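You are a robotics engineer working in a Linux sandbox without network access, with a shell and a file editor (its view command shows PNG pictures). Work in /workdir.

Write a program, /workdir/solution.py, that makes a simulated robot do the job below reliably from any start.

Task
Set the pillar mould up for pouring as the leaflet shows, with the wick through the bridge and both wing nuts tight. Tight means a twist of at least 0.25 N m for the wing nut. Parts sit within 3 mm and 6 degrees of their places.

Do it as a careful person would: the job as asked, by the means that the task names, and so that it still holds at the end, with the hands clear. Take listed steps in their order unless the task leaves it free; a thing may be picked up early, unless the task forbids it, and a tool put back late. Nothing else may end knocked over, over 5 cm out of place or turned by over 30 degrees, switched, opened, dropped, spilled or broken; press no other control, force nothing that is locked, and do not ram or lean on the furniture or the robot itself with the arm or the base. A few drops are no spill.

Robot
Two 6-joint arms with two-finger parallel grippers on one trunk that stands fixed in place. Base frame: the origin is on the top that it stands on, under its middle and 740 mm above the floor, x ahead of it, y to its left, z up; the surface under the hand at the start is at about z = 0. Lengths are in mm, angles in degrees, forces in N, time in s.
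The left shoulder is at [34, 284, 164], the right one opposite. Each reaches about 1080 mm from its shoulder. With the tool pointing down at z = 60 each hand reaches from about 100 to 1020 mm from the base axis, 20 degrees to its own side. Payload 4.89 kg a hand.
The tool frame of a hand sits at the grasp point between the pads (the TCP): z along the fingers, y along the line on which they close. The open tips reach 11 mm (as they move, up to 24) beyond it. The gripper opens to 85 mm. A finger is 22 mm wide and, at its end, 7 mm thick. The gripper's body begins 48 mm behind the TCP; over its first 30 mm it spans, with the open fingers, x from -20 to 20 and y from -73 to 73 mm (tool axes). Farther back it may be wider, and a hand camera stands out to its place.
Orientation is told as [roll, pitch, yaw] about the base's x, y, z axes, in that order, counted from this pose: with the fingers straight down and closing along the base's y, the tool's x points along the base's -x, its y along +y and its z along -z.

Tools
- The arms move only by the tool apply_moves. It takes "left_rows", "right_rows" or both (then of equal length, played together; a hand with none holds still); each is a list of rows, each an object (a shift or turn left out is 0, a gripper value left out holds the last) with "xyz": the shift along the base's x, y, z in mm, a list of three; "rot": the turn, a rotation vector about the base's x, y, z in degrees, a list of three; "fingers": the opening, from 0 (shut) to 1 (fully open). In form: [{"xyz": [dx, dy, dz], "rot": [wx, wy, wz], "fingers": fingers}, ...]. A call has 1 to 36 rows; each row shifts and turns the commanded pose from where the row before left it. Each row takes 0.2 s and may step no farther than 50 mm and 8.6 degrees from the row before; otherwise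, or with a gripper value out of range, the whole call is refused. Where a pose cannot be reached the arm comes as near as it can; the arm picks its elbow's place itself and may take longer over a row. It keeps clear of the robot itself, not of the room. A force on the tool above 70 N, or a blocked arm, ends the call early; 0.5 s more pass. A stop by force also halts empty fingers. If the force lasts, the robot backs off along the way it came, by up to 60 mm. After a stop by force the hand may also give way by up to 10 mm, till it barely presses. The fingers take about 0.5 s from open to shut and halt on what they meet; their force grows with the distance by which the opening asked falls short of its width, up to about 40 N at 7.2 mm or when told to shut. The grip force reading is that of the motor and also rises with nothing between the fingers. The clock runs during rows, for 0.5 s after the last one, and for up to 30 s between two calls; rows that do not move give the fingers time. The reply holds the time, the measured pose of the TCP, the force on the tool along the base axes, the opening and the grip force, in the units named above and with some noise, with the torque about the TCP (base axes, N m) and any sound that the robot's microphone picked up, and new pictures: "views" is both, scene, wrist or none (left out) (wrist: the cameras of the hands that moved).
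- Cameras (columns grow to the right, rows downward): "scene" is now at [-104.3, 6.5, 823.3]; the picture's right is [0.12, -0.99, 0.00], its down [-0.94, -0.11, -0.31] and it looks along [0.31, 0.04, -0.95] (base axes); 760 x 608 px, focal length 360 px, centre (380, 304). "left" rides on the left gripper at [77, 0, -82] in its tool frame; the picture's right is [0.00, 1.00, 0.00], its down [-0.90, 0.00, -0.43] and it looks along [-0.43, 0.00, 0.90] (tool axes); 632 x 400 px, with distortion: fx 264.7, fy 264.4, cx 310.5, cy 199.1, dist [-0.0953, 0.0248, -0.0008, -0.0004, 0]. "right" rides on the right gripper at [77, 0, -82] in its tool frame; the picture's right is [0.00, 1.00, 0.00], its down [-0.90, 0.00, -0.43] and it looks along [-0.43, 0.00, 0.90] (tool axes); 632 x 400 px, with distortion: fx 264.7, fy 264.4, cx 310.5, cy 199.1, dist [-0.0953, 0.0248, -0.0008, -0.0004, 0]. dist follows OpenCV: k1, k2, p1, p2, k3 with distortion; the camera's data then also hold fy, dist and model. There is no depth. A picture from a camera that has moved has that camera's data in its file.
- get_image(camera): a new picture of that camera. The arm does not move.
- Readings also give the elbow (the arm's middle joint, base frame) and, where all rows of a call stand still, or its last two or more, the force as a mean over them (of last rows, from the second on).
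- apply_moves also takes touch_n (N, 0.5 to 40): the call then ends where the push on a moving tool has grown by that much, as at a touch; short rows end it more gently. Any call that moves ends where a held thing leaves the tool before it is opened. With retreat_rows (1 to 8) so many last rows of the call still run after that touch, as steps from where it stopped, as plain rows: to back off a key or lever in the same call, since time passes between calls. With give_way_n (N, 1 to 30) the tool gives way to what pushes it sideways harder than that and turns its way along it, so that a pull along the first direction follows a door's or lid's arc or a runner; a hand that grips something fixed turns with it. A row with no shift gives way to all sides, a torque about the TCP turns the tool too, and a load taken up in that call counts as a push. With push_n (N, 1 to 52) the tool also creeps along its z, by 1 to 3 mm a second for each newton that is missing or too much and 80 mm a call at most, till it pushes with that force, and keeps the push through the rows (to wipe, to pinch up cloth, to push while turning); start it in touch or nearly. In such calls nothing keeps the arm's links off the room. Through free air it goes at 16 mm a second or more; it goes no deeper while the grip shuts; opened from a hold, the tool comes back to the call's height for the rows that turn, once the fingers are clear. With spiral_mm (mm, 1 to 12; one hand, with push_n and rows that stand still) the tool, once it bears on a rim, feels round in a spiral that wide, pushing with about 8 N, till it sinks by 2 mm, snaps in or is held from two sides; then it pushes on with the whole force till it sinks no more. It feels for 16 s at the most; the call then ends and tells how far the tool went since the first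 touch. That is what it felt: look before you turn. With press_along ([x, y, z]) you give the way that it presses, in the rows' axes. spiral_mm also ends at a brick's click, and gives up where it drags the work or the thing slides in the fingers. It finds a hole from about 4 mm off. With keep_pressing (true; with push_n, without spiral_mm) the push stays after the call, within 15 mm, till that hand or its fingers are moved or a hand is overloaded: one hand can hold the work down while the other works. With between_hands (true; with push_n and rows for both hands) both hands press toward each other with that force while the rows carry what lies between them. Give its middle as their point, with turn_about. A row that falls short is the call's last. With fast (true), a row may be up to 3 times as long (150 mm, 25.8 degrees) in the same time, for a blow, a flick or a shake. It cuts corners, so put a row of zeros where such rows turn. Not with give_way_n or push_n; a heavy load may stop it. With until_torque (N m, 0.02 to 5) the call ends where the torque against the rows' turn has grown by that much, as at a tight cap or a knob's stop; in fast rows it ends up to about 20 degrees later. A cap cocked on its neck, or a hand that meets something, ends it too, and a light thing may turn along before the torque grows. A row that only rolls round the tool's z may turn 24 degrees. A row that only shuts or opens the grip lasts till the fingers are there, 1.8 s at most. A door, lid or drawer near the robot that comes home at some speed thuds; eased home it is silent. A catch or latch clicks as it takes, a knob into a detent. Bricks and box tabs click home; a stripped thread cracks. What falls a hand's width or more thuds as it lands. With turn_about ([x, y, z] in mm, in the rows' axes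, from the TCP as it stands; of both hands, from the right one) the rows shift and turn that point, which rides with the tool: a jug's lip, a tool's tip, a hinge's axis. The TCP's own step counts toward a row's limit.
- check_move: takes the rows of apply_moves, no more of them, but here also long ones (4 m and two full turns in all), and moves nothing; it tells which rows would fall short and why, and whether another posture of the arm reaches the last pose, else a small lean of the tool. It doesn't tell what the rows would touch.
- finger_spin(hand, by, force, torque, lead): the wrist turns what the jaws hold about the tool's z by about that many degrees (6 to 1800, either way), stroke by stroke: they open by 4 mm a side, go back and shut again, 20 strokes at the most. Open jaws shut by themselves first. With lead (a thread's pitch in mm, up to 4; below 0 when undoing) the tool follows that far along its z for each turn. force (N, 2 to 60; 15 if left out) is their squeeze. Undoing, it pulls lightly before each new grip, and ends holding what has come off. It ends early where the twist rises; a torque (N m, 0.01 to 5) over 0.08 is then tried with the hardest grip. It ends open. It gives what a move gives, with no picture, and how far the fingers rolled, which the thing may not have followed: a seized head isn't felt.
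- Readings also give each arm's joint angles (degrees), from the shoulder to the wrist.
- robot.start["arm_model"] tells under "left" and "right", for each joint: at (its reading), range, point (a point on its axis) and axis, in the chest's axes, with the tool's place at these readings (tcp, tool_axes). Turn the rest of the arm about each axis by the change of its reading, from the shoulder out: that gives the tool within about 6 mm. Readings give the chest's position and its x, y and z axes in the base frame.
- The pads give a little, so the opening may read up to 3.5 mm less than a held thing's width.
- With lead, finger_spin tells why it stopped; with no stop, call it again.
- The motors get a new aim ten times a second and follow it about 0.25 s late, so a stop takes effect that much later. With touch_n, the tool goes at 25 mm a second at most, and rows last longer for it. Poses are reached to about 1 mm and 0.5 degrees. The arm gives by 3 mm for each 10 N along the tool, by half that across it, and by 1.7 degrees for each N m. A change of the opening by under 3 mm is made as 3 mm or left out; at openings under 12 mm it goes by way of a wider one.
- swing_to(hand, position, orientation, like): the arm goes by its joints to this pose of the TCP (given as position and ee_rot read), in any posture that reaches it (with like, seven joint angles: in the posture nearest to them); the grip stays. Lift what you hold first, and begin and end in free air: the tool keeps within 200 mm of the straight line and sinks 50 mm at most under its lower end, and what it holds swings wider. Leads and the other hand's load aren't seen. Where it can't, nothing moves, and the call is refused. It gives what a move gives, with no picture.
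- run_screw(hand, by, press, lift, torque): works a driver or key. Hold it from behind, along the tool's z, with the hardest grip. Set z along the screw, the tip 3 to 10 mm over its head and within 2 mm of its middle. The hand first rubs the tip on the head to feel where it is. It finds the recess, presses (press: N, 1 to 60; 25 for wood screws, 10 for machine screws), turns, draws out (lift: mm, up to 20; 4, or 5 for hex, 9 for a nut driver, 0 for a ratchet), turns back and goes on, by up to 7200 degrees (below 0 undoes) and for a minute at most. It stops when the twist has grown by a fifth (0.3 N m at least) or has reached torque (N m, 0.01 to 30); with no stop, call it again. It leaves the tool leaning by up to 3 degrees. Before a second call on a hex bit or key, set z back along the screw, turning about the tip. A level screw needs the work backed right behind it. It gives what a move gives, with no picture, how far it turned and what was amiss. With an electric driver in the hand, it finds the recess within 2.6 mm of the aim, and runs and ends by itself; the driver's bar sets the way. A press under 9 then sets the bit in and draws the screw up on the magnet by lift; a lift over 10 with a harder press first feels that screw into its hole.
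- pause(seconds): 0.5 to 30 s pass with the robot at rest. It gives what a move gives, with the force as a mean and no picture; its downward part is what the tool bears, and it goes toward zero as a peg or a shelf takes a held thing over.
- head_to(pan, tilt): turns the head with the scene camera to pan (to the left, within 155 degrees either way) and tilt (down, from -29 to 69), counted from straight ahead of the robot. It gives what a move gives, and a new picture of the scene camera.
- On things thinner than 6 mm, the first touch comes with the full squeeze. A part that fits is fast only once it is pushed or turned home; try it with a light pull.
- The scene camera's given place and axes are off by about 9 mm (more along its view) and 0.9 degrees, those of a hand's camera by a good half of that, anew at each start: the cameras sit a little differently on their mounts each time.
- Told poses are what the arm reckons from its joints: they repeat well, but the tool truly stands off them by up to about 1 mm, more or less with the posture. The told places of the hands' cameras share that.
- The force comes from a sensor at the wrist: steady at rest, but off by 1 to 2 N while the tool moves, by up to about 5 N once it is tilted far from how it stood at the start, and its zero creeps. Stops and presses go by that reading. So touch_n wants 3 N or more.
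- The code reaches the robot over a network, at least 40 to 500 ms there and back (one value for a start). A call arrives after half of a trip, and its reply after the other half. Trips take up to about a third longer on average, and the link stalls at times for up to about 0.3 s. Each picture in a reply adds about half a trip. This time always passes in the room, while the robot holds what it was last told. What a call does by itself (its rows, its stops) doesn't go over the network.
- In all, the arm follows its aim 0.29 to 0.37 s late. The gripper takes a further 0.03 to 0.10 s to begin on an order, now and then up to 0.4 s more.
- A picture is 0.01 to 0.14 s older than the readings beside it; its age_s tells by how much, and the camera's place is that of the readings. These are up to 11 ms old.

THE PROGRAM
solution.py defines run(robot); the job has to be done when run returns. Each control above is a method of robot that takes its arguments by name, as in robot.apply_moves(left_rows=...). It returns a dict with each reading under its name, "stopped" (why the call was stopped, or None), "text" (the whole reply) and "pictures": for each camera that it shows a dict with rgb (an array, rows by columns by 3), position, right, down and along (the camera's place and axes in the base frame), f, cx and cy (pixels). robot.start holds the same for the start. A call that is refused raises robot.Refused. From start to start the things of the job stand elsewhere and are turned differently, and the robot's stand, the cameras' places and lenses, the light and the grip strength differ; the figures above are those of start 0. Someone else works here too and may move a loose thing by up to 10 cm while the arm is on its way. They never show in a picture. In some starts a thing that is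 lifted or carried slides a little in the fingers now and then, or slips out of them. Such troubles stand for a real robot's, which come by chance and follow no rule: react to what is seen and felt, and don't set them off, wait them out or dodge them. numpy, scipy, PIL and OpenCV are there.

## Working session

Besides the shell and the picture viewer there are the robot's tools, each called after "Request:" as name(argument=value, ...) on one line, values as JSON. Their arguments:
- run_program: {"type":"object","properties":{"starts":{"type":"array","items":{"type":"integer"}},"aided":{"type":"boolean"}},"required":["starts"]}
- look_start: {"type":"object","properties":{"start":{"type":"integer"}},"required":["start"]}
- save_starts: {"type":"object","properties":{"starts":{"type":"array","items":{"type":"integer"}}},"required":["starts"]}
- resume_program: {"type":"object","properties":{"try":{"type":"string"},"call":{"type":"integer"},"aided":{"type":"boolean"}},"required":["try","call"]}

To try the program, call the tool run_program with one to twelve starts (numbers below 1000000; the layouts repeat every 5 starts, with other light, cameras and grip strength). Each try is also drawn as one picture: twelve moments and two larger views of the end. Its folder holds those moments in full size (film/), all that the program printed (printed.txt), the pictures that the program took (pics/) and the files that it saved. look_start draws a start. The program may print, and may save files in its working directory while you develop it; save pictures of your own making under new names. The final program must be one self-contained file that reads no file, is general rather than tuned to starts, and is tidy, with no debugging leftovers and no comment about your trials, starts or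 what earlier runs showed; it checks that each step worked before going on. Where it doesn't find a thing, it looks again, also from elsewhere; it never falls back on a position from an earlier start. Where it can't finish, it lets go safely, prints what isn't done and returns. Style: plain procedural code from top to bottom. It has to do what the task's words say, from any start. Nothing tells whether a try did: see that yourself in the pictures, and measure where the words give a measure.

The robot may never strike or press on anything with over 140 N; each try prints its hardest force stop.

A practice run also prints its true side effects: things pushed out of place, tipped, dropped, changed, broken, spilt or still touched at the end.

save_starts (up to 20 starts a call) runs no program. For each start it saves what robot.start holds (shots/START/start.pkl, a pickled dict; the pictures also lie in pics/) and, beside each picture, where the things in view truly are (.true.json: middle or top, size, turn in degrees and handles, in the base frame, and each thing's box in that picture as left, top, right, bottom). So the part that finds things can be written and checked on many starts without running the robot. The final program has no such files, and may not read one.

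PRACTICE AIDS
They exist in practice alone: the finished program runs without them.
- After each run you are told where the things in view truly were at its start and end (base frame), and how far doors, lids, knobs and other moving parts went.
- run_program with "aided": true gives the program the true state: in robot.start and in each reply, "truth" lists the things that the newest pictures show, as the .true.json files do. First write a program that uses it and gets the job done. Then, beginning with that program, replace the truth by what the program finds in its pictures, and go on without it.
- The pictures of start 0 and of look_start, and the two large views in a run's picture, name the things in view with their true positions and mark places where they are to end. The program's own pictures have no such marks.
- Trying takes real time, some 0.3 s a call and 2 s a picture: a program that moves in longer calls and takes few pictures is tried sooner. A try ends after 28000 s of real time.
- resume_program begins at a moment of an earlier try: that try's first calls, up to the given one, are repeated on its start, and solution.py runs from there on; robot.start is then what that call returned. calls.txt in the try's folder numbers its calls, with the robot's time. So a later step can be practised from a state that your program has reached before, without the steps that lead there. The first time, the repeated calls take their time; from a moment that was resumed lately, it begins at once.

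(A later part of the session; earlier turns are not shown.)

```bash
cd /workdir/dev; ls; wc -l p1.py p2.py tail.py x4.py; cat mk.sh; cat p1.py
```

```text
a1.py
a2.py
a3.py
a4.py
a5.py
a6.py
a7.py
a8.py
a9.py
ba.py
base.py
big.py
crop.py
d2.py
data.py
ed.py
eyes.pkl
geo.py
h1.py
held.py
lib0.py
miss.py
mk.sh
mont.py
p1.py
p1_v2.py
p1_v3.py
p2.py
p2_old.py
p2_v2.py
p2_v3.py
res.py
t1.py
t10.py
t11.py
t12.py
t13.py
t14.py
t2.py
t20.py
t21.py
t22.py
t23.py
t24.py
t25.py
t26.py
t27.py
t3.py
t4.py
t5.py
t6.py
t7.py
t8.py
t9.py
tail.py
v1.py
x1.py
x2.py
x3.py
x4.py
  499 p1.py
  766 p2.py
   68 tail.py
   21 x4.py
 1354 total
cd /workdir/dev
if [ "$1" = clean ]; then cat p1.py p2.py | grep -v "state\['dbg'\]" > ../solution.py; else cat p1.py p2.py tail.py > ../solution.py; fi
python -m py_compile ../solution.py && echo built
"""Sets the pillar mould up for pouring: seal, wick, two shells, band, collar, bridge, two wing nuts.

A pose is a 4 x 4 matrix in the base frame (mm, degrees). A part's frame sits at the middle of its foot.
A hand's frame sits at the TCP and lies like the base frame while the fingers point down and close along y.
"""
from collections import Counter
from contextlib import suppress
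from functools import partial
from itertools import product

import cv2
import numpy as np
from scipy import ndimage
from scipy.optimize import least_squares
from scipy.sparse import csr_matrix
from scipy.sparse.csgraph import dijkstra
from scipy.spatial.transform import Rotation

SIDE = {'left': 1, 'right': -1}
state = {}


# ---------------------------------------------------------------- frames

def frame(place=(0, 0, 0), turn=(0, 0, 0)):
    pose = np.eye(4)
    pose[:3, :3] = Rotation.from_rotvec(turn, degrees=True).as_matrix()
    pose[:3, 3] = place
    return pose


def spot(x, y, z, yaw=0.0):
    return frame((x, y, z), (0, 0, yaw))


def inv(pose):
    return np.linalg.inv(pose)


def carry(pose, points):
    return points @ pose[:3, :3].T + pose[:3, 3]


def heading(pose):
    return np.degrees(np.arctan2(-pose[0, 1], pose[1, 1]))


def rotvec(pose):
    return Rotation.from_matrix(pose[:3, :3]).as_rotvec(degrees=True)


def apart(a, b):
    return np.linalg.norm(a[:2, 3] - b[:2, 3])


def wrap(angle, span=360):
    return (angle + span / 2) % span - span / 2


# ---------------------------------------------------------------- shapes
# An edge point is a row: place, tangent, normal of the wall beside it, and when it shows as an edge.

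TOP, FOOT, RIM, FLANK = range(4)


def arc(radius, z, mode, wall=1, x=0, span=(0, 360), n=48):
    a = np.radians(span[0] + (np.arange(n) + 0.5) / n * (span[1] - span[0]))
    c, s, o = np.cos(a), np.sin(a), np.zeros(n)
    return np.c_[x + radius * c, radius * s, o + z, -s, c, o, wall * c, wall * s, o, o + mode]


def straight(start, end, normal, mode, n):
    d = np.subtract(end, start)
    return np.array([[*(start + d * (i + 0.5) / n), *(d / np.linalg.norm(d)), *normal, mode] for i in range(n)])


def oblong(a, b, z, corner, mode):
    return np.vstack([straight((corner - a, s * b, z), (a - corner, s * b, z), (0, s, 0), mode, 30) for s in (1, -1)]
                     + [straight((s * a, corner - b, z), (s * a, b - corner, z), (s, 0, 0), mode, 30 * b // a + 2)
                        for s in (1, -1)])


def flanks(radius, low, high, n, span=(0, 360)):
    return np.vstack([straight((radius * c, radius * s, low), (radius * c, radius * s, high), (c, s, 0), FLANK, n)
                      for c, s in arc(1, 0, RIM, span=span, n=round((span[1] - span[0]) / 10))[:, :2]])


def drum(radius, low, high, x=0, span=(0, 360)):
    return np.vstack([arc(radius, z, TOP, 1, x, span, 16)[:, :3] for z in (low, high)])


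def brick(xs, ys, zs):
    return np.array([(x, y, z) for x in xs for y in ys for z in zs], float)


def shape(edges, paint, colour, bulk, hides=(), yaws=(0,), floors=(12, 0), leeway=(0.13, 0.18, 0.8), enough=0.5):
    """paint: points that show the colour; bulk: convex lumps that make up the part; hides: those that hide its edges."""
    return {'edges': np.vstack(edges), 'paint': paint[:, :3], 'colour': colour, 'bulk': list(bulk),
            'hides': list(hides), 'yaws': yaws, 'floors': floors, 'leeway': leeway, 'enough': enough,
            'rests': [frame()], 'faintest': 0.08}


POST_X = 56
HALF = (-88, 88)
POSTS = [drum(r, low, high, x) for x in (POST_X, -POST_X) for r, low, high in ((7.5, 12, 121), (4, 121, 142))]
WING = ((8, 2), (14, 6), (18.5, 14), (16.5, 20.5), (10.5, 20), (8.3, 12))
PLATE = oblong(78, 46, 12, 10, TOP)
SHAPES = {
    'stand': shape([PLATE, arc(29.4, 24.5, RIM, -1)]
                   + [arc(r, z, RIM, 1, x, n=n) for x in (POST_X, -POST_X) for r, z, n in ((7.5, 121, 24), (3, 142, 12))],
                   brick((-66, -40, 40, 66), (-38, -22, 22, 38), [12]), (-0.24, -0.12, -0.55),
                   POSTS + [brick((-78, 0, 78), (-46, 46), (0, 12)), drum(33, 12, 25)], POSTS, range(-180, 0, 4), [0]),
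    'seal': shape([arc(20.5, 20.6, RIM), arc(12.3, 20.6, RIM, -1, n=32), arc(27.4, 2.5, RIM)],
                  arc(16.5, 20.6, RIM, n=12), (0.52, 0.19, -0.2),
                  [drum(21.5, 3, 21), drum(27.3, 0, 3)], [drum(20.7, 3, 15)]),
    'wick': shape([arc(10, 0.5, RIM, n=24), flanks(1.5, 20, 105, 14)],
                  np.vstack([arc(6, 0.5, RIM, n=8)[:, :3], brick([0], [0], (40, 60, 80, 100))]), (0.02, -0.02, -0.1),
                  [drum(10, 0, 2), drum(1.5, 2, 107)]),
    'shell': shape([arc(21.9, 89.6, RIM, -1, span=HALF, n=28), arc(25, 88.5, RIM, span=HALF, n=28),
                    arc(27.3, 43.5, FOOT, span=HALF, n=24)]
                   + [straight((0, s * 25, 48), (0, s * 25, 88), (0, s, 0), FOOT, 10) for s in (1, -1)]
                   + [straight((0, s * 22.4, 89), (0, s * 24.6, 89), (-1, 0, 0), RIM, 2) for s in (1, -1)],
                   arc(23.4, 89.6, RIM, span=HALF, n=16), (0.03, 0.0, -0.15),
                   [drum(25, 44, 90, span=(-96, 96)), drum(27.3, 0, 44, span=(-96, 96))], yaws=range(-180, 180, 10)),
    'band': shape([arc(29, 15.6, TOP), arc(29.1, 0, FOOT), arc(25.4, 14.8, TOP, -1), arc(25.3, 1.2, FOOT, -1)],
                  arc(27.2, 15.6, RIM, n=24), (0.5, -0.55, -0.35), [drum(29, 0, 16)], leeway=(0.15, 0.22, 1.0), enough=0.45),
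    'collar': shape([arc(29, 21.5, TOP), arc(29.1, 0, FOOT), arc(26.2, 21.5, TOP, -1), arc(21.9, 8, FOOT, -1)],
                    arc(27.2, 21.5, RIM, n=24), (-0.32, 0.36, -0.35), [drum(29, 0, 22)], leeway=(0.2, 0.2, 1.0)),
    'bridge': shape([oblong(70, 9, 7.4, 4, TOP), oblong(70, 9, 0, 4, FOOT), arc(2.4, 7.8, RIM, -1, n=8)]
                    + [arc(4.6, 7.8, RIM, -1, x, n=12) for x in (POST_X, -POST_X)],
                    brick((-65, -45, -25, -10, 10, 25, 45, 65), (-4, 4), [7.4]), (0.0, 0.03, -0.85),
                    [brick(range(-70, 71, 14), (-9, 9), (0, 8))], yaws=range(-180, 0, 4), floors=(20, 12, 0),
                    leeway=(0.13, 0.18, 0.45), enough=0.55),
    'nut': shape([arc(r, z, mode, wall, span=(a + 25, a + 155), n=10) for a in (0, 180)
                  for r, z, mode, wall in ((7.8, 11, TOP, 1), (7.9, 0, FOOT, 1), (4.3, 11, RIM, -1))]
                 + [straight((s * a[0], t * 1.9, a[1]), (s * b[0], t * 1.9, b[1]), (0, t, 0), RIM, 4)
                    for s in (1, -1) for t in (1, -1) for a, b in (((8.5, 12.5), (10, 18.5)), ((10.5, 19.5), (16, 20)))],
                 np.vstack([arc(6, 11, RIM, n=8)[:, :3], brick((-15, -13, -11, 11, 13, 15), [0], [20])]), (0.2, -0.68, -0.3),
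                 [drum(8, 0, 11), brick((-18.5, 18.5), (-2, 2), (8, 21))], yaws=range(-180, 0, 10),
                 leeway=(0.15, 0.27, 1.2), enough=0.33),
}


def any_way_up(kind, profile, paint, turns, step, edges=(), span=(0, 360)):
    """The shape of a part as it shows from any side, with its profile of radii and heights turned through the span.

    turns: the ways that it may come to rest; step: that of the yaws to try.
    """
    model, sides = SHAPES[kind], list(zip(profile, profile[1:] + profile[:1]))
    edges = [*edges, *(arc(r, z, RIM, span=span, n=8 + int(r * np.ptp(span) / 300)) for r, z in profile if r > 3),
             *(flanks(r, low, high, int(high - low) // 4, span) for (r, low), (_, high) in sides if high > low + 5)]
    if span == HALF:
        edges += [straight((0, s * a[0], a[1]), (0, s * b[0], b[1]), (-1, 0, 0), RIM, 1 + abs(b[1] - a[1]) // 5)
                  for a, b in sides for s in (1, -1)]
    solid = np.zeros((480, 160), np.float32)
    if profile:
        cv2.fillPoly(solid, [np.int32(4 * np.add(profile, (0, 1)))], 1)
    corners, rests = np.vstack(model['bulk']), []
    middle = (corners.min(axis=0) + corners.max(axis=0)) / 2
    for turn in [(0, 0, 0), *turns]:
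        rest = frame(turn=turn) @ frame(-middle)
        rest[2, 3] -= carry(rest, corners)[:, 2].min()
        rests += [rest, spot(0, 0, 0, 180) @ rest]
    return dict(model, edges=np.vstack(edges), paint=paint[:, :3], hides=[], yaws=range(0, 180, step), rests=rests, faintest=0.03,
                middle=middle, solid=cv2.erode(solid, np.ones((5, 5))), from_x=0 if span == HALF else -99)


def pitches(*angles):
    return [(0, angle, 0) for angle in angles]


SHAPES.update({
    'fallen seal': any_way_up('seal', [(0, 0), (27.3, 0), (27.3, 3), (21, 3), (20.5, 20.6), (12.3, 20.6), (12.3, 17), (0, 17)],
                              arc(17, 10, RIM, n=12), pitches(20, 45, 72, 110, 155, 180), 15),
    'fallen wick': any_way_up('wick', [(1.5, 0), (1.5, 107), (0, 107), (0, 0)], brick([0], [0], range(10, 105, 8)),
                              pitches(25, 55, 80, 90, 100), 3, [arc(10, 0.5, RIM, n=24)]),
    'fallen shell': any_way_up('shell', [(21.9, 0), (27.3, 0), (27.3, 44), (25, 44), (25, 90), (21.9, 90)],
                               np.vstack([arc(23.4, z, RIM, span=(-70, 70), n=5) for z in (15, 45, 75)]),
                               pitches(-98, -90, -80, -20, 20, 80, 91, 100), 5, span=HALF),
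    'fallen band': any_way_up('band', [(25.4, 0), (29, 0), (29, 16), (25.4, 16)],
                              arc(27.2, 8, RIM, n=24), pitches(18, 40, 65, 90), 15),
    'fallen collar': any_way_up('collar', [(25.3, 0), (29, 0), (29, 22), (26.2, 22), (21.9, 8), (25.3, 8)],
                                arc(27.2, 11, RIM, n=24), pitches(18, 40, 65, 90, 160, 180), 15),
    'fallen bridge': any_way_up('bridge', [], brick(range(-45, 46, 18), (-4, 4), [4]),
                                pitches(8, 20, 40, 60) + [(25, 0, 0)], 4, [SHAPES['bridge']['edges']]),
    'fallen nut': any_way_up('nut', [(4, 0), (7.9, 0), (7.9, 11), (4, 11)],
                             np.vstack([brick((-13, 13), [0], (10, 13, 16)), brick((-4, 4), (-5, 5), [5])]),
                             [(35, 0, 0), (75, 0, 0), (100, 0, 0), (0, 30, 0)], 10,
                             [straight((s * a[0], 0, a[1]), (s * b[0], 0, b[1]), (0, 1, 0), RIM, 5)
                              for s in (1, -1) for a, b in zip(WING, WING[1:])]),
})


def bulk(kind, pose):
    return [carry(pose, lump) for lump in SHAPES[kind]['bulk']]


def height(lumps):
    return max(lump[:, 2].max() for lump in lumps)


def depth(lumps):
    return min(lump[:, 2].min() for lump in lumps)


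def tip_reach(opening):
    return np.interp(opening, [0, 17, 43, 58, 85], [23.7, 24.1, 21.9, 19.0, 10.8])


def finger_lumps(opening):
    y, tip = opening / 2, -tip_reach(opening)
    lumps = [brick((-38, 20), (-45, 45), (58, 80))]
    for s in (1, -1):
        lumps += [brick((-11, 11), (s * y, s * (y + 8)), (tip, tip + 38)),
                  np.vstack([brick((-9, 9), (s * (y + 7), s * (y + 14)), [tip + 4]),
                             brick((-15, 15), (s * y, s * (y + 20)), [tip + 38])]),
                  np.vstack([brick((-20, 20), (s * (y - 2), s * (y + 32)), [tip + 38]),
                             brick((-20, 20), (s * 2, s * 76), [70])])]
    return lumps


def hand_lumps(opening):
    return finger_lumps(opening) + [brick((-102, 54), (-30, 30), (80, 120))]


# ---------------------------------------------------------------- pictures

def make_view(picture, hand, pose, opening):
    lens = np.array([[picture['f'], 0, picture['cx']], [0, picture['fy'], picture['cy']], [0, 0, 1]])
    rgb = cv2.undistort(np.asarray(picture['rgb'], np.float32), lens, np.array(picture['dist'], float))
    axes = Rotation.from_matrix(np.array([picture['right'], picture['down'], picture['along']]).T)
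    return {'rgb': cv2.GaussianBlur(rgb, (0, 0), 0.6), 'lens': lens, 'hand': hand, 'pose': pose, 'opening': opening,
            'told': frame(picture['position'], axes.as_rotvec(degrees=True))}


def camera(view):
    return view['told'] @ state['eye'][view['hand']]


def project(view, points, seat=None):
    q = carry(inv(camera(view) if seat is None else seat), points)
    return q[:, :2] / np.maximum(q[:, 2:], 1) * view['lens'].diagonal()[:2] + view['lens'][:2, 2]


def sample(image, pixels):
    pixels = np.float32(pixels)
    return cv2.remap(image, pixels[..., 0], pixels[..., 1], cv2.INTER_LINEAR)


def hue(rgb):
    """Red and blue against green, and brightness, all as logarithms."""
    c = np.log(rgb + 8)
    return np.stack([c[..., 0] - c[..., 1], c[..., 2] - c[..., 1], c.mean(axis=-1)], axis=-1)


def white_of(view):
    colours = hue(view['rgb'][::4, ::4]).reshape(-1, 3)
    pale = (colours[:, 2] > np.median(colours[:, 2])) & (np.hypot(colours[:, 0], colours[:, 1]) < 0.25)
    return np.median(colours[pale], axis=0) if pale.any() else np.array([0, 0, 5.0])


def likeness(kind, rgb, hand):
    off = (hue(rgb) - state['white'][hand] - SHAPES[kind]['colour']) / SHAPES[kind]['leeway']
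    return np.exp(-0.5 * np.sum(off ** 2, axis=-1))


def skyline(view, lumps):
    """For each pixel, the height of the tallest thing in the way there."""
    tops = np.full(view['rgb'].shape[:2], 1e4, np.float32)
    tops[3:-3, 3:-3] = -1e4
    lumps = [(lump[:, 2].max(), lump) for lump in lumps]
    lumps += [(1e4, carry(view['pose'], lump)) for lump in finger_lumps(view['opening'])]
    for top, lump in sorted(lumps, key=lambda pair: pair[0]):
        hull = cv2.convexHull(np.int32(np.clip(project(view, lump), -3000, 3000).round()))
        cv2.polylines(cv2.fillConvexPoly(tops, hull, float(top)), [hull], True, float(top), 3)
    return tops


def unhidden(view, tops, points):
    at = np.clip(np.int32(project(view, points) + 0.5), 0, np.array(tops.shape[::-1]) - 1)
    return tops[at[:, 1], at[:, 0]] < points[:, 2] + 2


def showing(kind, edges, toward):
    """Which of the edges show to an eye that lies in these directions from them."""
    model, toward = SHAPES[kind], toward / np.linalg.norm(toward, axis=-1, keepdims=True)
    facing, above, mode = np.sum(edges[:, 6:9] * toward, axis=-1), toward[..., 2] > 0, edges[:, 9]
    shows = ((mode == RIM) | (mode == TOP) & ((facing < 0.001) == above) | (mode == FOOT) & ((facing > 0.03) == above)
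             | (mode == FLANK) & (abs(facing) < 0.087 * np.linalg.norm(toward[..., :2], axis=-1)))
    if 'solid' in model and shows.any():
        x, y, z = np.moveaxis((edges[:, :3] + np.arange(1, 90, 1.5)[:, None, None] * toward)[:, shows], 2, 0)
        inside = (sample(model['solid'], 4 * np.dstack([np.hypot(x, y), z + 1])) > 0.5) & (x > model['from_x'])
        shows[shows] = ~inside.any(axis=0)
    return shows


def find_edges(view, pixels, normals, reach):
    """The picture's edge points within reach of the pixels, along the normals, and whether each is a clear one."""
    steps = np.arange(-reach - 1.5, reach + 1.6, 0.25)
    profile = sample(view['rgb'], pixels[:, None] + steps[:, None] * normals[:, None])
    slope = cv2.GaussianBlur(np.linalg.norm(profile[:, 6:] - profile[:, :-6], axis=2), (9, 1), 1.5)
    steps, middle = steps[4:-4], slope[:, 1:-1]
    peaks = np.where((middle >= slope[:, :-2]) & (middle > slope[:, 2:]), middle, 0)
    row, i = np.arange(len(pixels)), np.argmax(np.sqrt(peaks) * np.exp(-0.5 * (steps / reach) ** 2), axis=1)
    before, peak, after = slope[row, i], peaks[row, i], slope[row, i + 2]
    shift = np.clip(0.5 * (before - after) / np.minimum(before - 2 * peak + after, -1e-6), -1, 1)
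    found = pixels + (steps[i] + 0.25 * shift)[:, None] * normals
    side = normals[:, ::-1] * (1, -1)
    ends = sample(view['rgb'], np.stack([found + side, found - side], axis=1))
    return found, peak > np.maximum(5, 1.5 * np.linalg.norm(ends[:, 0] - ends[:, 1], axis=1))


def trace(kind, edges, pose, view, tops, reach):
    """Seeks the edges of a part at this pose in the view.

    Gives the rows that were clearly found, their pixels and normals, and how many rows ought to have shown.
    """
    seen = showing(kind, edges, (inv(pose) @ camera(view))[:3, 3] - edges[:, :3])
    seen = edges[seen & unhidden(view, tops, carry(pose, edges[:, :3]))]
    if not len(seen):
        return seen, np.zeros((0, 2)), np.zeros((0, 2)), 0
    pixels = project(view, carry(pose, seen[:, :3]))
    along = project(view, carry(pose, seen[:, :3] + 0.2 * seen[:, 3:6])) - pixels
    normals = along[:, ::-1] * (1, -1) / (np.linalg.norm(along, axis=1, keepdims=True) + 1e-9)
    found, clear = find_edges(view, pixels, normals, reach)
    return seen[clear], found[clear], normals[clear], len(seen)


def cover(kind, pose, view, others=()):
    return skyline(view, [carry(pose, lump) for lump in SHAPES[kind]['hides']] + list(others))


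def outline(kind, pose, view):
    """The shape's edges, each moved to where this view shows it: the part as it looks in the grip."""
    edges, found, _, _ = trace(kind, SHAPES[kind]['edges'], pose, view, cover(kind, pose, view), 3)
    seat = inv(pose) @ camera(view)
    depth = carry(inv(seat), edges[:, :3])[:, 2:]
    edges[:, :3] = carry(seat, np.c_[found, np.ones(len(found))] @ inv(view['lens']).T * depth)
    edges[:, 9] = RIM
    return edges


def fit(kind, guess, views, spread, others=(), pivot=None, reaches=(4, 2.5, 1.5), eye_spread=(0,) * 6, edges=None):
    """Shifts and turns the guess about the pivot, by about spread, till the shape's edges lie on those of the views.

    With eye_spread the camera's seat on the hand is fitted too. Gives the pose and a merit from 0 to 1:
    the share of the edges that were found, times how well the colour matches.
    """
    hand = views[0]['hand']
    edges = SHAPES[kind]['edges'] if edges is None else edges
    pivot = frame(guess[:3, 3]) if pivot is None else pivot
    scale, eye = np.r_[spread, eye_spread].astype(float), state['eye'][hand]

    def unpack(x):
        d = scale.copy()
        d[scale > 0] *= x
        return pivot @ frame(d[:3], d[3:6]) @ inv(pivot) @ guess, eye @ frame(d[6:9], d[9:])

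    def misses(x):
        pose, seat = unpack(x)
        return np.concatenate([np.sum((project(view, carry(pose, rows[:, :3]), view['told'] @ seat) - found) * normals, axis=1)
                               for view, (rows, found, normals, _) in zip(views, marks)])

    def cost(x):
        r = misses(x) / (0.25 * reach)
        return np.r_[np.sign(r) * np.sqrt(np.log1p(r * r)), x]

    x, pose = np.zeros(np.count_nonzero(scale)), guess
    for reach in reaches:
        covers = [cover(kind, pose, view, others) for view in views]
        marks = [trace(kind, edges, pose, view, tops, reach) for view, tops in zip(views, covers)]
        if sum(len(mark[0]) for mark in marks) < 8:
            return guess, 0.0
        x = least_squares(cost, x, max_nfev=20).x
        pose, state['eye'][hand] = unpack(x)
    paint = carry(pose, SHAPES[kind]['paint'])
    colours = np.concatenate([likeness(kind, sample(view['rgb'], project(view, paint)[None])[0], hand) for view in views])
    in_sight = np.concatenate([unhidden(view, tops, paint) for view, tops in zip(views, covers)])
    share = np.sum(abs(misses(x)) < 0.8) / sum(mark[3] for mark in marks)
    return pose, share * np.sqrt(colours[in_sight].mean() if in_sight.any() else np.percentile(colours, 80))


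CELL = 1.5
MARGIN = 60


def plan_view(kind, views, corner, size, z):
    """The views laid onto the level z: the direction of their edges (doubled, as cosine and sine) and the colour's match.

    Where a view tells what has changed, the rest counts for little.
    """
    sums, gate = np.zeros((4, size[1], size[0]), np.float32), 1
    for view in views:
        grid = np.array([[CELL, 0, corner[0]], [0, CELL, corner[1]], [0, 0, z], [0, 0, 1]])
        lay = partial(cv2.warpPerspective, M=view['lens'] @ inv(camera(view))[:3] @ grid, dsize=size,
                      flags=cv2.INTER_LINEAR | cv2.WARP_INVERSE_MAP)
        flat = lay(view['rgb'])
        gx, gy = (cv2.Sobel(np.log(flat + 20), -1, *order, scale=1 / 8) for order in ((1, 0), (0, 1)))
        xx, yy, xy = (cv2.GaussianBlur(np.sum(a * b, axis=2), (0, 0), 0.6) for a, b in ((gx, gx), (gy, gy), (gx, gy)))
        strength = xx + yy + 0.002
        valid = cv2.erode(np.float32(lay(np.float32(skyline(view, []) < 0)) > 0.99), np.ones((3, 3)))
        sums += valid * np.array([(xx - yy) / strength, 2 * xy / strength, likeness(kind, flat, view['hand']), valid])
        if 'changed' in view:
            gate = lay(view['changed'])
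    return gate * sums[:3] / np.maximum(sums[3], 1)


def candidates(kind, views, low, high, floor, most):
    """The likeliest poses, for each way that it may rest, of a part on this floor with its middle between two corners."""
    model, maps, poses = SHAPES[kind], {}, []
    nx, ny = np.int32(np.subtract(high, low) / CELL)
    corner, size = np.subtract(low, MARGIN * CELL), (nx + 2 * MARGIN, ny + 2 * MARGIN)

    def under(point):
        level = round(point[2] / 3)
        if level not in maps:
            maps[level] = plan_view(kind, views, corner, size, floor + 3 * level)
        i, j = np.int32(np.round(point[:2] / CELL)) + MARGIN
        return maps[level][:, j:j + ny, i:i + nx]

    for rest in model['rests']:
        edges = model['edges'][(abs(model['edges'][:, 3:6] @ rest[2, :3]) < 0.7) & showing(kind, model['edges'], rest[2, :3])]
        edges = edges[::1 + len(edges) // 64]
        best, yaws = np.zeros((2, ny, nx), np.float32)
        for yaw in model['yaws']:
            turned = spot(0, 0, 0, yaw) @ rest
            tangents = edges[:, 3:6] @ turned[:3, :3].T
            angles = np.float32(2 * np.arctan2(tangents[:, 0], -tangents[:, 1]))
            layers = [under(point) for point in carry(turned, edges[:, :3])]
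            score = sum(np.cos(a) * layer[0] + np.sin(a) * layer[1] for a, layer in zip(angles, layers)) / len(edges)
            score *= sum(under(point)[2] for point in carry(turned, model['paint'])) / len(model['paint'])
            yaws[score > best] = yaw
            best = np.maximum(best, score)
        for _ in range(most):
            j, i = np.unravel_index(np.argmax(best), best.shape)
            if best[j, i] > model['faintest']:
                poses.append(spot(low[0] + CELL * i, low[1] + CELL * j, floor, yaws[j, i]) @ rest)
            cv2.circle(best, (int(i), int(j)), 12, 0, -1)
    return poses


def level_spread(kind, shift, rise=0):
    return shift, shift, rise, 0, 0, 2 * shift * (len(SHAPES[kind]['yaws']) > 1)


def find(kind, views, low, high, others=()):
    """The upright parts of a kind that the views show between the corners low and high, the clearest first."""
    fits = [fit(kind, guess, views, level_spread(kind, 4), others)
            for floor in SHAPES[kind]['floors'] for guess in candidates(kind, views, low, high, floor, 4)]
    found = []
    for pose, merit in sorted(fits, key=lambda pair: -pair[1]):
        if merit > SHAPES[kind]['enough'] and all(apart(pose, other) > 25 for other in found):
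            found.append(pose)
    return found


def tilt(pose):
    return np.degrees(np.arccos(np.clip(pose[2, 2], -1, 1)))


def changes(kind, view, earlier):
    """The patches of the part's colour that have come since an earlier view from the same pose, each with its size.

    A patch is the view, with the line of sight to the patch and with how much each pixel has changed.
    """
    now, then = (seen['lens'] @ inv(camera(seen))[:3, [0, 1, 3]] for seen in (view, earlier))
    aligned = cv2.warpPerspective(earlier['rgb'], now @ inv(then), view['rgb'].shape[1::-1], borderMode=cv2.BORDER_REPLICATE)
    old, new, near = np.log(aligned + 20), np.log(view['rgb'] + 20), np.ones((3, 3))
    old += np.median(new - old)
    changed = np.maximum(new - cv2.dilate(old, near), cv2.erode(old, near) - new).max(axis=2) > 0.1
    weight = changed * likeness(kind, view['rgb'], view['hand']) * (skyline(view, []) < 0)
    labels, count = ndimage.label(cv2.dilate(np.uint8(weight > 0.3), np.ones((7, 7))))
    sizes, patches = ndimage.sum(weight, labels, range(1, count + 1)), []
    changed = 0.25 + 0.75 * cv2.dilate(np.float32(changed), np.ones((9, 9)))
    for i in np.flatnonzero(sizes > 20):
        row, column = ndimage.center_of_mass(weight, labels, i + 1)
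        patches.append((sizes[i], dict(view, changed=changed, ray=camera(view)[:3, :3] @ inv(view['lens']) @ (column, row, 1))))
    return patches


def place_of(patch, z):
    eye = camera(patch)[:3, 3]
    return (eye + patch['ray'] * (z - eye[2]) / patch['ray'][2])[:2]


def find_any_way_up(kind, views, patch, floors, others):
    """The best fitting pose and its merit for a part that has come to rest at the patch, whichever way up."""
    name, guesses = 'fallen ' + kind, []
    leeway = 12 + 0.35 * np.ptp(np.vstack(SHAPES[kind]['bulk']), axis=0).max()
    for floor in floors:
        place = place_of(patch, floor + 12)
        guesses += candidates(name, [*views, patch], place - leeway, place + leeway, floor, 1)
    for reaches in ((6, 3), (4, 2.5, 1.5)):
        fits = [fit(name, guess, views, (3, 3, 4, 8, 8, 8), others, frame(carry(guess, SHAPES[name]['middle'])), reaches)
                for guess in guesses]
        fits = [(pose, merit * sample(patch['changed'], project(patch, carry(pose, SHAPES[name]['paint']))[None]).mean())
                for pose, merit in fits if depth(bulk(kind, pose)) > -4]
        guesses = [pose for pose, _ in sorted(fits, key=lambda pair: -pair[1])[:5]]
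    return max(fits, key=lambda pair: pair[1], default=(frame(), 0))
```

```bash
cd /workdir/dev; sed -n 1,400p p2.py
```

```text
# ---------------------------------------------------------------- moving

CAMERA_AT = np.array([-77.0, 0.0, 81.8])
STILL = {'xyz': [0, 0, 0]}
TRAVEL_Z = 280
READY = (280, 100, 400, 0)
WAY_TO_PARK = ((260, 286, 520, 0), (180, 249, 520, 0), (97, 244, 520, 0), (4, 249, 520, -45), (-74, 300, 520, -90))


def reading(name):
    return np.array(state['reply'][state['hand'] + '_' + name], float)


def hand_pose():
    turn = Rotation.from_euler('xyz', reading('ee_rot'), degrees=True).as_rotvec(degrees=True)
    return frame(reading('position') - state['bias'].get(state['hand'], 0), turn)


def own(x, y, z, yaw):
    """An upright hand pose, with y and yaw counted toward the working arm's own side."""
    side = SIDE[state['hand']]
    return spot(x, side * y, z, side * yaw)


def wrist_middle():
    return -57 * SIDE[state['hand']]


def wrist_turn(pose):
    """How far the wrist has to roll from the middle of its range for this pose."""
    return wrap(heading(pose) - wrist_middle())


def raised(pose, by):
    return spot(0, 0, by) @ pose


def at_height(pose, z):
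    return raised(pose, z - pose[2, 3])


def by_air(start, end):
    """The corners of a way from start to end that passes over everything."""
    if apart(start, end) < 15 and abs(wrist_turn(end) - wrist_turn(start)) < 10:
        return [end]
    return [at_height(start, max(start[2, 3], TRAVEL_Z)), at_height(end, max(end[2, 3], TRAVEL_Z)), end]


def rows_through(poses, step=45, swing=8):
    rows = []
    for start, end in zip([hand_pose(), *poses], poses):
        shift, roll = end[:3, 3] - start[:3, 3], wrist_turn(end) - wrist_turn(start)
        lean = rotvec(spot(0, 0, 0, -roll) @ end @ inv(start))
        n = 1 + int(max(np.linalg.norm(shift) / step, np.hypot(roll, np.linalg.norm(lean)) / swing))
        turns = [spot(0, 0, 0, roll * t) @ frame(turn=lean * t) for t in np.linspace(0, 1, n + 1)]
        rows += [{'xyz': (shift / n).tolist(), 'rot': rotvec(b @ inv(a)).tolist()} for a, b in zip(turns, turns[1:])]
        rows.append(STILL)
    return rows


def reachable(*poses):
    rows = [row for row in rows_through(poses, 1000, 90) if row is not STILL]
    return 'every row is in reach' in state['robot'].check_move(**{state['hand'] + '_rows': rows})['text']


def play(rows, views='none', **options):
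    """Runs the rows, and tells whether they ran to their end."""
    for i in range(0, len(rows), 36):
        state['reply'] = state['robot'].apply_moves(**{state['hand'] + '_rows': rows[i:i + 36]}, **options,
                                                    views=views if i + 36 >= len(rows) else 'none')
        if state['reply']['stopped']:
            return False
    return True


def go(*poses, opening=None, step=45, within=5, **options):
    rows = rows_through(poses, step)
    if opening is not None:
        rows[0] = dict(rows[0], fingers=opening / 85)
    if not play(rows + [STILL] * ('views' in options), **options):
        raise RuntimeError('the arm was stopped on its way: ' + state['reply']['stopped'])
    if np.linalg.norm((hand_pose() - poses[-1])[:3, 3]) > within:
        raise RuntimeError('the arm fell short')


def look(*poses, **options):
    """Goes through the poses, as near as the arm can, and takes a picture with the hand's camera."""
    go(*poses or [hand_pose()], views='wrist', within=60, **options)
    return make_view(state['reply']['pictures'][state['hand']], state['hand'], hand_pose(), reading('gripper_width'))


def settle(pose):
    for _ in range(4):
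        miss = inv(pose) @ hand_pose()
        if np.linalg.norm(miss[:3, 3]) > 0.3 or np.linalg.norm(rotvec(miss)) > 0.25:
            go(pose, step=10)


def grip(opening):
    play([{'fingers': opening / 85}, STILL, STILL])


def sink(z, push):
    """Goes gently down to the height z, or till it has met the push."""
    depth = round(hand_pose()[2, 3] - z)
    play([{'xyz': [0, 0, -1]}] * depth, touch_n=push)


def rise():
    start = hand_pose()
    go(at_height(start, max(start[2, 3], TRAVEL_Z)), step=25)


def change_hands():
    rise()
    go(own(*READY), *(own(*corner) for corner in WAY_TO_PARK), opening=85)
    state['hand'] = 'left' if state['hand'] == 'right' else 'right'
    go(*(own(*corner) for corner in WAY_TO_PARK[::-1]), own(*READY))


def clearance(pose, opening, lumps):
    """The least gap between the lumps and a hand that comes straight down to this pose."""
    points = carry(inv(pose), np.vstack(lumps))
    return min(np.c_[lump.min(axis=0) - points, (points - lump.max(axis=0))[:, :2]].max(axis=1).min()
               for lump in hand_lumps(opening))


# ---------------------------------------------------------------- carrying low over the table

PACE = 5
SAG = 10
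# The foot of the robot's mast, its arm bases, the table's near edge, and the room that is left to the leaflet.
KEEP_OUT = ([brick((-100, 55), (-35, 35), (0, 115)), brick((-200, 10), (-600, 600), (0, 45))]
            + [carry(spot(60, y, 0), drum(80, 0, 70)) for y in (420, -420)]
            + [brick((315 + z // 2, 700), (-600, 600), (0, z)) for z in range(30, 300, 30)])


def cells(points, corner):
    return np.int32(np.round((points[..., :2] - corner) / PACE))


def relief(lumps, ground, margin, corner, size):
    """A map by x and y of the heights that have to be cleared, with each lump widened by the margin."""
    heights = np.full(size, ground, np.float32)
    for lump in sorted(lumps, key=lambda lump: height([lump])):
        cv2.fillConvexPoly(heights, cv2.convexHull(cells(lump, corner)[:, ::-1].copy()), float(max(ground, height([lump]))))
    return cv2.dilate(heights, cv2.getStructuringElement(cv2.MORPH_ELLIPSE, (2 * margin // PACE + 1,) * 2))


def cloud(lumps):
    """Points all through the lumps."""
    t = np.linspace(0, 1, 11)[:, None, None, None]
    return np.unique(np.vstack([(t * lump + (1 - t) * lump[:, None]).reshape(-1, 3) for lump in lumps]).round(), axis=0)


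def least_heights(heights, body):
    """For each place of the map, how high the body has to be held to clear it."""
    at = -cells(body, 0)
    reach = abs(at).max()
    depths = np.full((2 * reach + 1,) * 2, -1e4)
    np.maximum.at(depths, tuple((at + reach).T), -body[:, 2])
    return ndimage.grey_dilation(heights, footprint=depths > -1e4, structure=depths, mode='nearest')


def cheapest_way(toll, start, goal):
    """The cells from start to goal through a grid by yaw, x and y with the least toll in all."""
    index = np.arange(toll.size).reshape(toll.shape)
    toll = np.pad(toll[1:-1, 1:-1, 1:-1], 1, constant_values=1e6).ravel()
    steps = np.array([(1, 0, 0), (0, 1, 0), (0, 0, 1), (0, 1, 1), (0, 1, -1)])
    a = np.tile(index.ravel(), len(steps))
    b = np.concatenate([np.roll(index, step, (0, 1, 2)).ravel() for step in steps])
    costs = np.repeat(np.linalg.norm(steps, axis=1), index.size) * (toll[a] + toll[b]) + 8 * abs(toll[a] - toll[b])
    _, onward = dijkstra(csr_matrix((costs, (a, b))), False, index[tuple(goal)], return_predecessors=True)
    way = [index[tuple(start)]]
    while onward[way[-1]] >= 0:
        way.append(onward[way[-1]])
    return np.array(np.unravel_index(way, index.shape)).T


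def low_way(kind, goal):
    """The corners of a way to over the goal on which the held part stays as low as the other things allow."""
    start = hand_pose()
    lean = inv(spot(*start[:3, 3], heading(start))) @ start
    body = carry(lean, cloud(hand_lumps(reading('gripper_width')) + bulk(kind, state['held'])))
    ends = np.array([start[:2, 3], goal[:2, 3]])
    corner = ends.min(axis=0) - 150
    lumps = [lump + (0, 0, SAG) for lump in standing_bulk()] + KEEP_OUT
    heights = relief(lumps, state['ground'], 12, corner, cells(ends.max(axis=0) + 150, corner))
    rolls = np.array([wrist_turn(start), wrist_turn(goal)])
    grid = np.arange(max(rolls.min() - 60, -170), min(rolls.max() + 60, 170), 8)
    needs = 8 + np.array([least_heights(heights, carry(spot(0, 0, 0, wrist_middle() + roll), body)) for roll in grid])
    turns = [1 + np.argmin(abs(grid[1:-1] - roll)) for roll in rolls]
    toll = 1 + np.maximum(needs - needs.min(), ndimage.gaussian_filter(needs - needs.min(), 1)) / 15
    way = cheapest_way(toll, *np.c_[turns, cells(ends, corner)])
    poses = [start, *(spot(*corner + PACE * cell[1:], 0, wrist_middle() + grid[cell[0]]) @ lean for cell in way[3:-1:3]), goal]
    levels = [needs[tuple(way[3 * i:3 * i + 4].T)].max() for i in range(len(poses) - 1)]
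    return [at_height(pose, z) for z, pair in zip(levels, zip(poses, poses[1:])) for pose in pair]


def bring(kind, goal):
    """Carries the held part, slowly and by touch, to over the goal."""
    way = low_way(kind, goal)
    if not reachable(*way[::1 + len(way) // 24], way[-1]):
        way = by_air(hand_pose(), way[-1])
    rows = [row for row in rows_through(way, 22) if np.linalg.norm([*row['xyz'], *row.get('rot', [])]) > 0.5]
    if not play(rows, touch_n=10):
        raise RuntimeError('the arm was stopped on its way: ' + state['reply']['stopped'])


# ---------------------------------------------------------------- finding the stand and the parts

BOARD_Z = 12
STAND_AREA = (40, -200), (340, 200)
OVERVIEWS = ((230, 0, 290, 0), (250, -50, 330, 20), (200, 50, 290, -25))
AROUND_STAND = ((20, 0, 200, 0), (20, 40, 190, 50), (10, -70, 200, 0), (30, -50, 240, -45), (0, -10, 190, -90))
OVER_STAND = (150, 20, 290, -90)
SURVEYS = ((150, -230, 290, -90), (240, -270, 290, -70), (90, -200, 300, -110), (230, -40, 300, -15))


def look_from(pose):
    return look(*by_air(hand_pose(), pose), opening=85)


def mounted_bulk():
    return [lump for kind, seat in state['mounted'] for lump in bulk(kind, state['stand'] @ seat)]


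def standing_bulk():
    return bulk('stand', state['stand']) + mounted_bulk() + state['loose']


def alike(kind, pose, before):
    """Of the poses in which a part looks the same, the one that is turned most like the pose before."""
    turn = wrap(heading(before) - heading(pose))
    return pose @ spot(0, 0, 0, turn - wrap(turn, {'shell': 360, 'stand': 180, 'bridge': 180, 'nut': 180}.get(kind, 1)))


def calibrate():
    """Finds the stand, and from several views of it how this hand's camera really sits."""
    hand = state['hand']
    for overview in OVERVIEWS:
        state['eye'][hand] = np.eye(4)
        view = look_from(own(*overview))
        state['white'][hand] = white_of(view)
        for guess in candidates('stand', [view], *STAND_AREA, 0, 1):
            state['stand'] = guess
            poses = [frame(guess[:3, 3]) @ own(*offset) for offset in AROUND_STAND]
            views = [look(pose) for pose in poses if reachable(pose)]
            if len(views) < 4:
                continue
            for edges, reaches in ((PLATE, (14, 8, 4)), (None, (4, 3, 2, 1.5))):
                state['stand'], merit = fit('stand', state['stand'], views, level_spread('stand', 10),
                                            reaches=reaches, eye_spread=(5, 5, 8, 1, 1, 1), edges=edges)
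            if merit > 0.65:
                return
    raise RuntimeError('the stand was not found')


def follow_stand(view, others=()):
    """Brings the stand's pose up to date from a view. Tells whether the stand is still about where it was."""
    before = state['stand']
    pose, merit = fit('stand', before, [view], level_spread('stand', 0.7), mounted_bulk() + list(others), reaches=(2, 1.5))
    shifted, better = fit('stand', before, [view], level_spread('stand', 3), mounted_bulk() + list(others), reaches=(7, 4, 2.5, 1.5))
    if better > merit + 0.12:
        pose, merit = shifted, better
    if merit < 0.45:
        for overview in OVERVIEWS:
            view = look(*by_air(hand_pose(), own(*overview)))
            for pose in find('stand', [view], *STAND_AREA)[:1]:
                state['stand'] = alike('stand', pose, before)
                return False
        raise RuntimeError('the stand was not found')
    state['stand'] = pose
    return apart(pose, before) < 5


def survey(wanted, looks):
    """Looks over the side across from the working arm for a loose part. Gives the view and the part's pose.

    Notes the bulk of the other loose parts, and the height of those that it didn't see.
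    """
    side = SIDE[state['hand']]
    low, high = (-40, min(90 * side, -430 * side)), (340, max(90 * side, -430 * side))
    left_to_do = Counter(kind for kind, _ in STEPS[len(state['mounted']):])
    for place in SURVEYS[:looks]:
        view = look_from(own(*place))
        lumps = bulk('stand', state['stand']) + mounted_bulk()
        loose = [(kind, part) for kind in left_to_do for part in find(kind, [view], low, high, lumps)]
        for kind, part in sorted(loose, key=lambda pair: apart(pair[1], state['stand'])):
            if kind == wanted:
                unseen = left_to_do - Counter(other for other, _ in loose)
                state['ground'] = BOARD_Z + max([8] + [height(SHAPES[other]['bulk']) for other in unseen])
                state['loose'] = [lump for other, at in loose if at is not part for lump in bulk(other, at)]
                return view, part
    return None


def seek(kind, looks):
    """Finds a loose part with the hand that can reach it."""
    found = survey(kind, looks)
    if not found:
        change_hands()
        found = survey(kind, len(SURVEYS))
    if not found:
        raise RuntimeError('it was not found standing anywhere')
    return found


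# ---------------------------------------------------------------- standing a dropped part up again

ANY = range(0, 360, 10)
# How a part is taken whichever way it lies. middle, yaws: the lines that the fingers may close on;
# skew: how far they may close across such a line; rights: the tilt from which the part falls back onto its foot.
TAKES = {
    'seal': dict(middle=(0, 0, 8), yaws=ANY, skew=90, width=52, open=72, rights=30),
    'wick': dict(middle=(0, 0, 30), yaws=ANY, skew=45, width=3, open=34, rights=10),
    'shell': dict(middle=(13.7, 0, 45), yaws=(0, 180), skew=15, width=53, open=74, rights=5),
    'band': dict(middle=(0, 0, 8), yaws=ANY, skew=90, width=57, open=76, rights=30),
    'collar': dict(middle=(0, 0, 11), yaws=ANY, skew=90, width=57, open=76, rights=30),
    'bridge': dict(middle=(0, 0, 4), yaws=(0, 180), skew=15, width=18, open=40, rights=30),
    'nut': dict(middle=(0, 0, 13), yaws=(90, -90), skew=90, width=36, open=54, rights=20),
}
WRIST = [brick((-108, 54), (-28, 28), (77, 122)), drum(38, 80, 150), drum(46, 150, 235)]
HOUSING = np.vstack([arc(62 * np.cos(a), -62 * np.sin(a), RIM, n=12)[:, :3] for a in (0, 0.5, 1, 1.4)])
MOST_LEAN = 65
MAP_CORNER, MAP_SIZE = np.array([-300, -700]), (200, 280)


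def find_dropped(kind):
    """Looks at what has changed since the part was sought, and gives the poses of the parts of its kind that lie there."""
    if state['before'][0]['hand'] != state['hand']:
        change_hands()
    patches = [pair for earlier in state['before'] for pair in changes(kind, look_from(earlier['pose']), earlier)]
    others, tried = bulk('stand', state['stand']) + mounted_bulk(), []
    for _, patch in sorted(patches, key=lambda pair: -pair[0]):
        place, floors = place_of(patch, 20), [0, BOARD_Z]
        if len(tried) > 2 or any(np.linalg.norm(place - other) < 35 for other in tried):
            continue
        tried.append(place)
        if np.linalg.norm(place - state['stand'][:2, 3]) < 90:
            floors += sorted({25, height(mounted_bulk() + others[-1:])})
        poses = [spot(np.clip(place[0], 70, 320), place[1], 0) @ own(*offset) for offset in AROUND_STAND]
        poses = [pose for pose in poses if reachable(*by_air(hand_pose(), pose))][:4]
        if len(poses) > 1:
            views = [look_from(poses[0])] + [look(pose) for pose in poses[1:]]
            upright = find(kind, views, place - 25, place + 25, others)
            pose, merit = (upright[0], 1) if upright else find_any_way_up(kind, views, patch, floors, others)
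            if merit > 0.25:
                yield pose


def arm_points(pose, hand):
    """Points all through the hand at this pose, and under the housings of the wrist's three joints."""
    side, wrist = SIDE[state['hand']], carry(pose, np.array([0, 0, 242]))
    x, y = wrist[:2] - state['robot'].start['arm_model'][state['hand']]['point'][0][:2]
    bearing = np.arctan2(y, x) + side * np.arcsin(min(134 / np.hypot(x, y), 1))
    across = np.array([-np.sin(bearing), np.cos(bearing), 0])
    ahead = np.cross(across, pose[:3, 2])
    knee = wrist - 100 * ahead / np.linalg.norm(ahead)
    middles = (wrist, (wrist + knee) / 2, knee, knee + 64 * side * across, knee + 127 * side * across)
    return np.vstack([carry(pose, hand), *(HOUSING + middle for middle in middles)])


def shortfall(heights, points):
    """How far the points have to be raised to clear the map."""
    x, y = np.clip(cells(points, MAP_CORNER), 0, np.subtract(MAP_SIZE, 1)).T
    return max(0, np.max(heights[x, y] - points[:, 2]))


def leaning(place, yaw, lean):
    return spot(*place, yaw) @ frame(turn=(0, lean, 0))


def ways_to_take(kind, pose, tilt_left, hand):
    """The clear ways to take a part as it lies so that it can be turned till this tilt is left, the easiest first.

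    Each is a hand pose, the part's pose in that hand, and the lean that the hand is to end with.
    """
    take, floor, ways = TAKES[kind], depth(bulk(kind, pose)), []
    floor = floor if floor > BOARD_Z + 6 else BOARD_Z * (floor > BOARD_Z / 2)
    heights = relief(standing_bulk() + KEEP_OUT, floor, 0, MAP_CORNER, MAP_SIZE)
    lines = [pose @ spot(*take['middle'], yaw) for yaw in take['yaws']]
    flattest = min(abs(line[2, 1]) for line in lines)
    skews = range(-take['skew'], take['skew'] + 1, 15) if tilt_left == 180 else [0]
    for line, skew, lean in product(lines, skews, range(-MOST_LEAN, MOST_LEAN + 1, 10)):
        if abs(line[2, 1]) < flattest + 0.05:
            yaw, _, pitch = Rotation.from_matrix(line[:3, :3]).as_euler('ZXY', degrees=True)
            lean_after = lean - pitch + np.clip(pitch, -tilt_left, tilt_left)
            grasp = leaning(line[:3, 3], yaw + skew, lean) @ spot(0, 0, tip_reach(take['width']) - 8)
            if abs(lean_after) <= MOST_LEAN and abs(wrist_turn(grasp)) < 165:
                lift = shortfall(heights, arm_points(grasp, hand) - (0, 0, 1))
                held = inv(raised(grasp, lift)) @ leaning(line[:3, 3], yaw, pitch) @ inv(line) @ pose
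                if lift < 13.5:
                    ways.append((max(abs(lean), abs(lean_after)) + 3 * lift + abs(skew), raised(grasp, lift), held, lean_after))
    return [way[1:] for way in sorted(ways, key=lambda way: way[0])]


def plan_turn(kind, pose):
```

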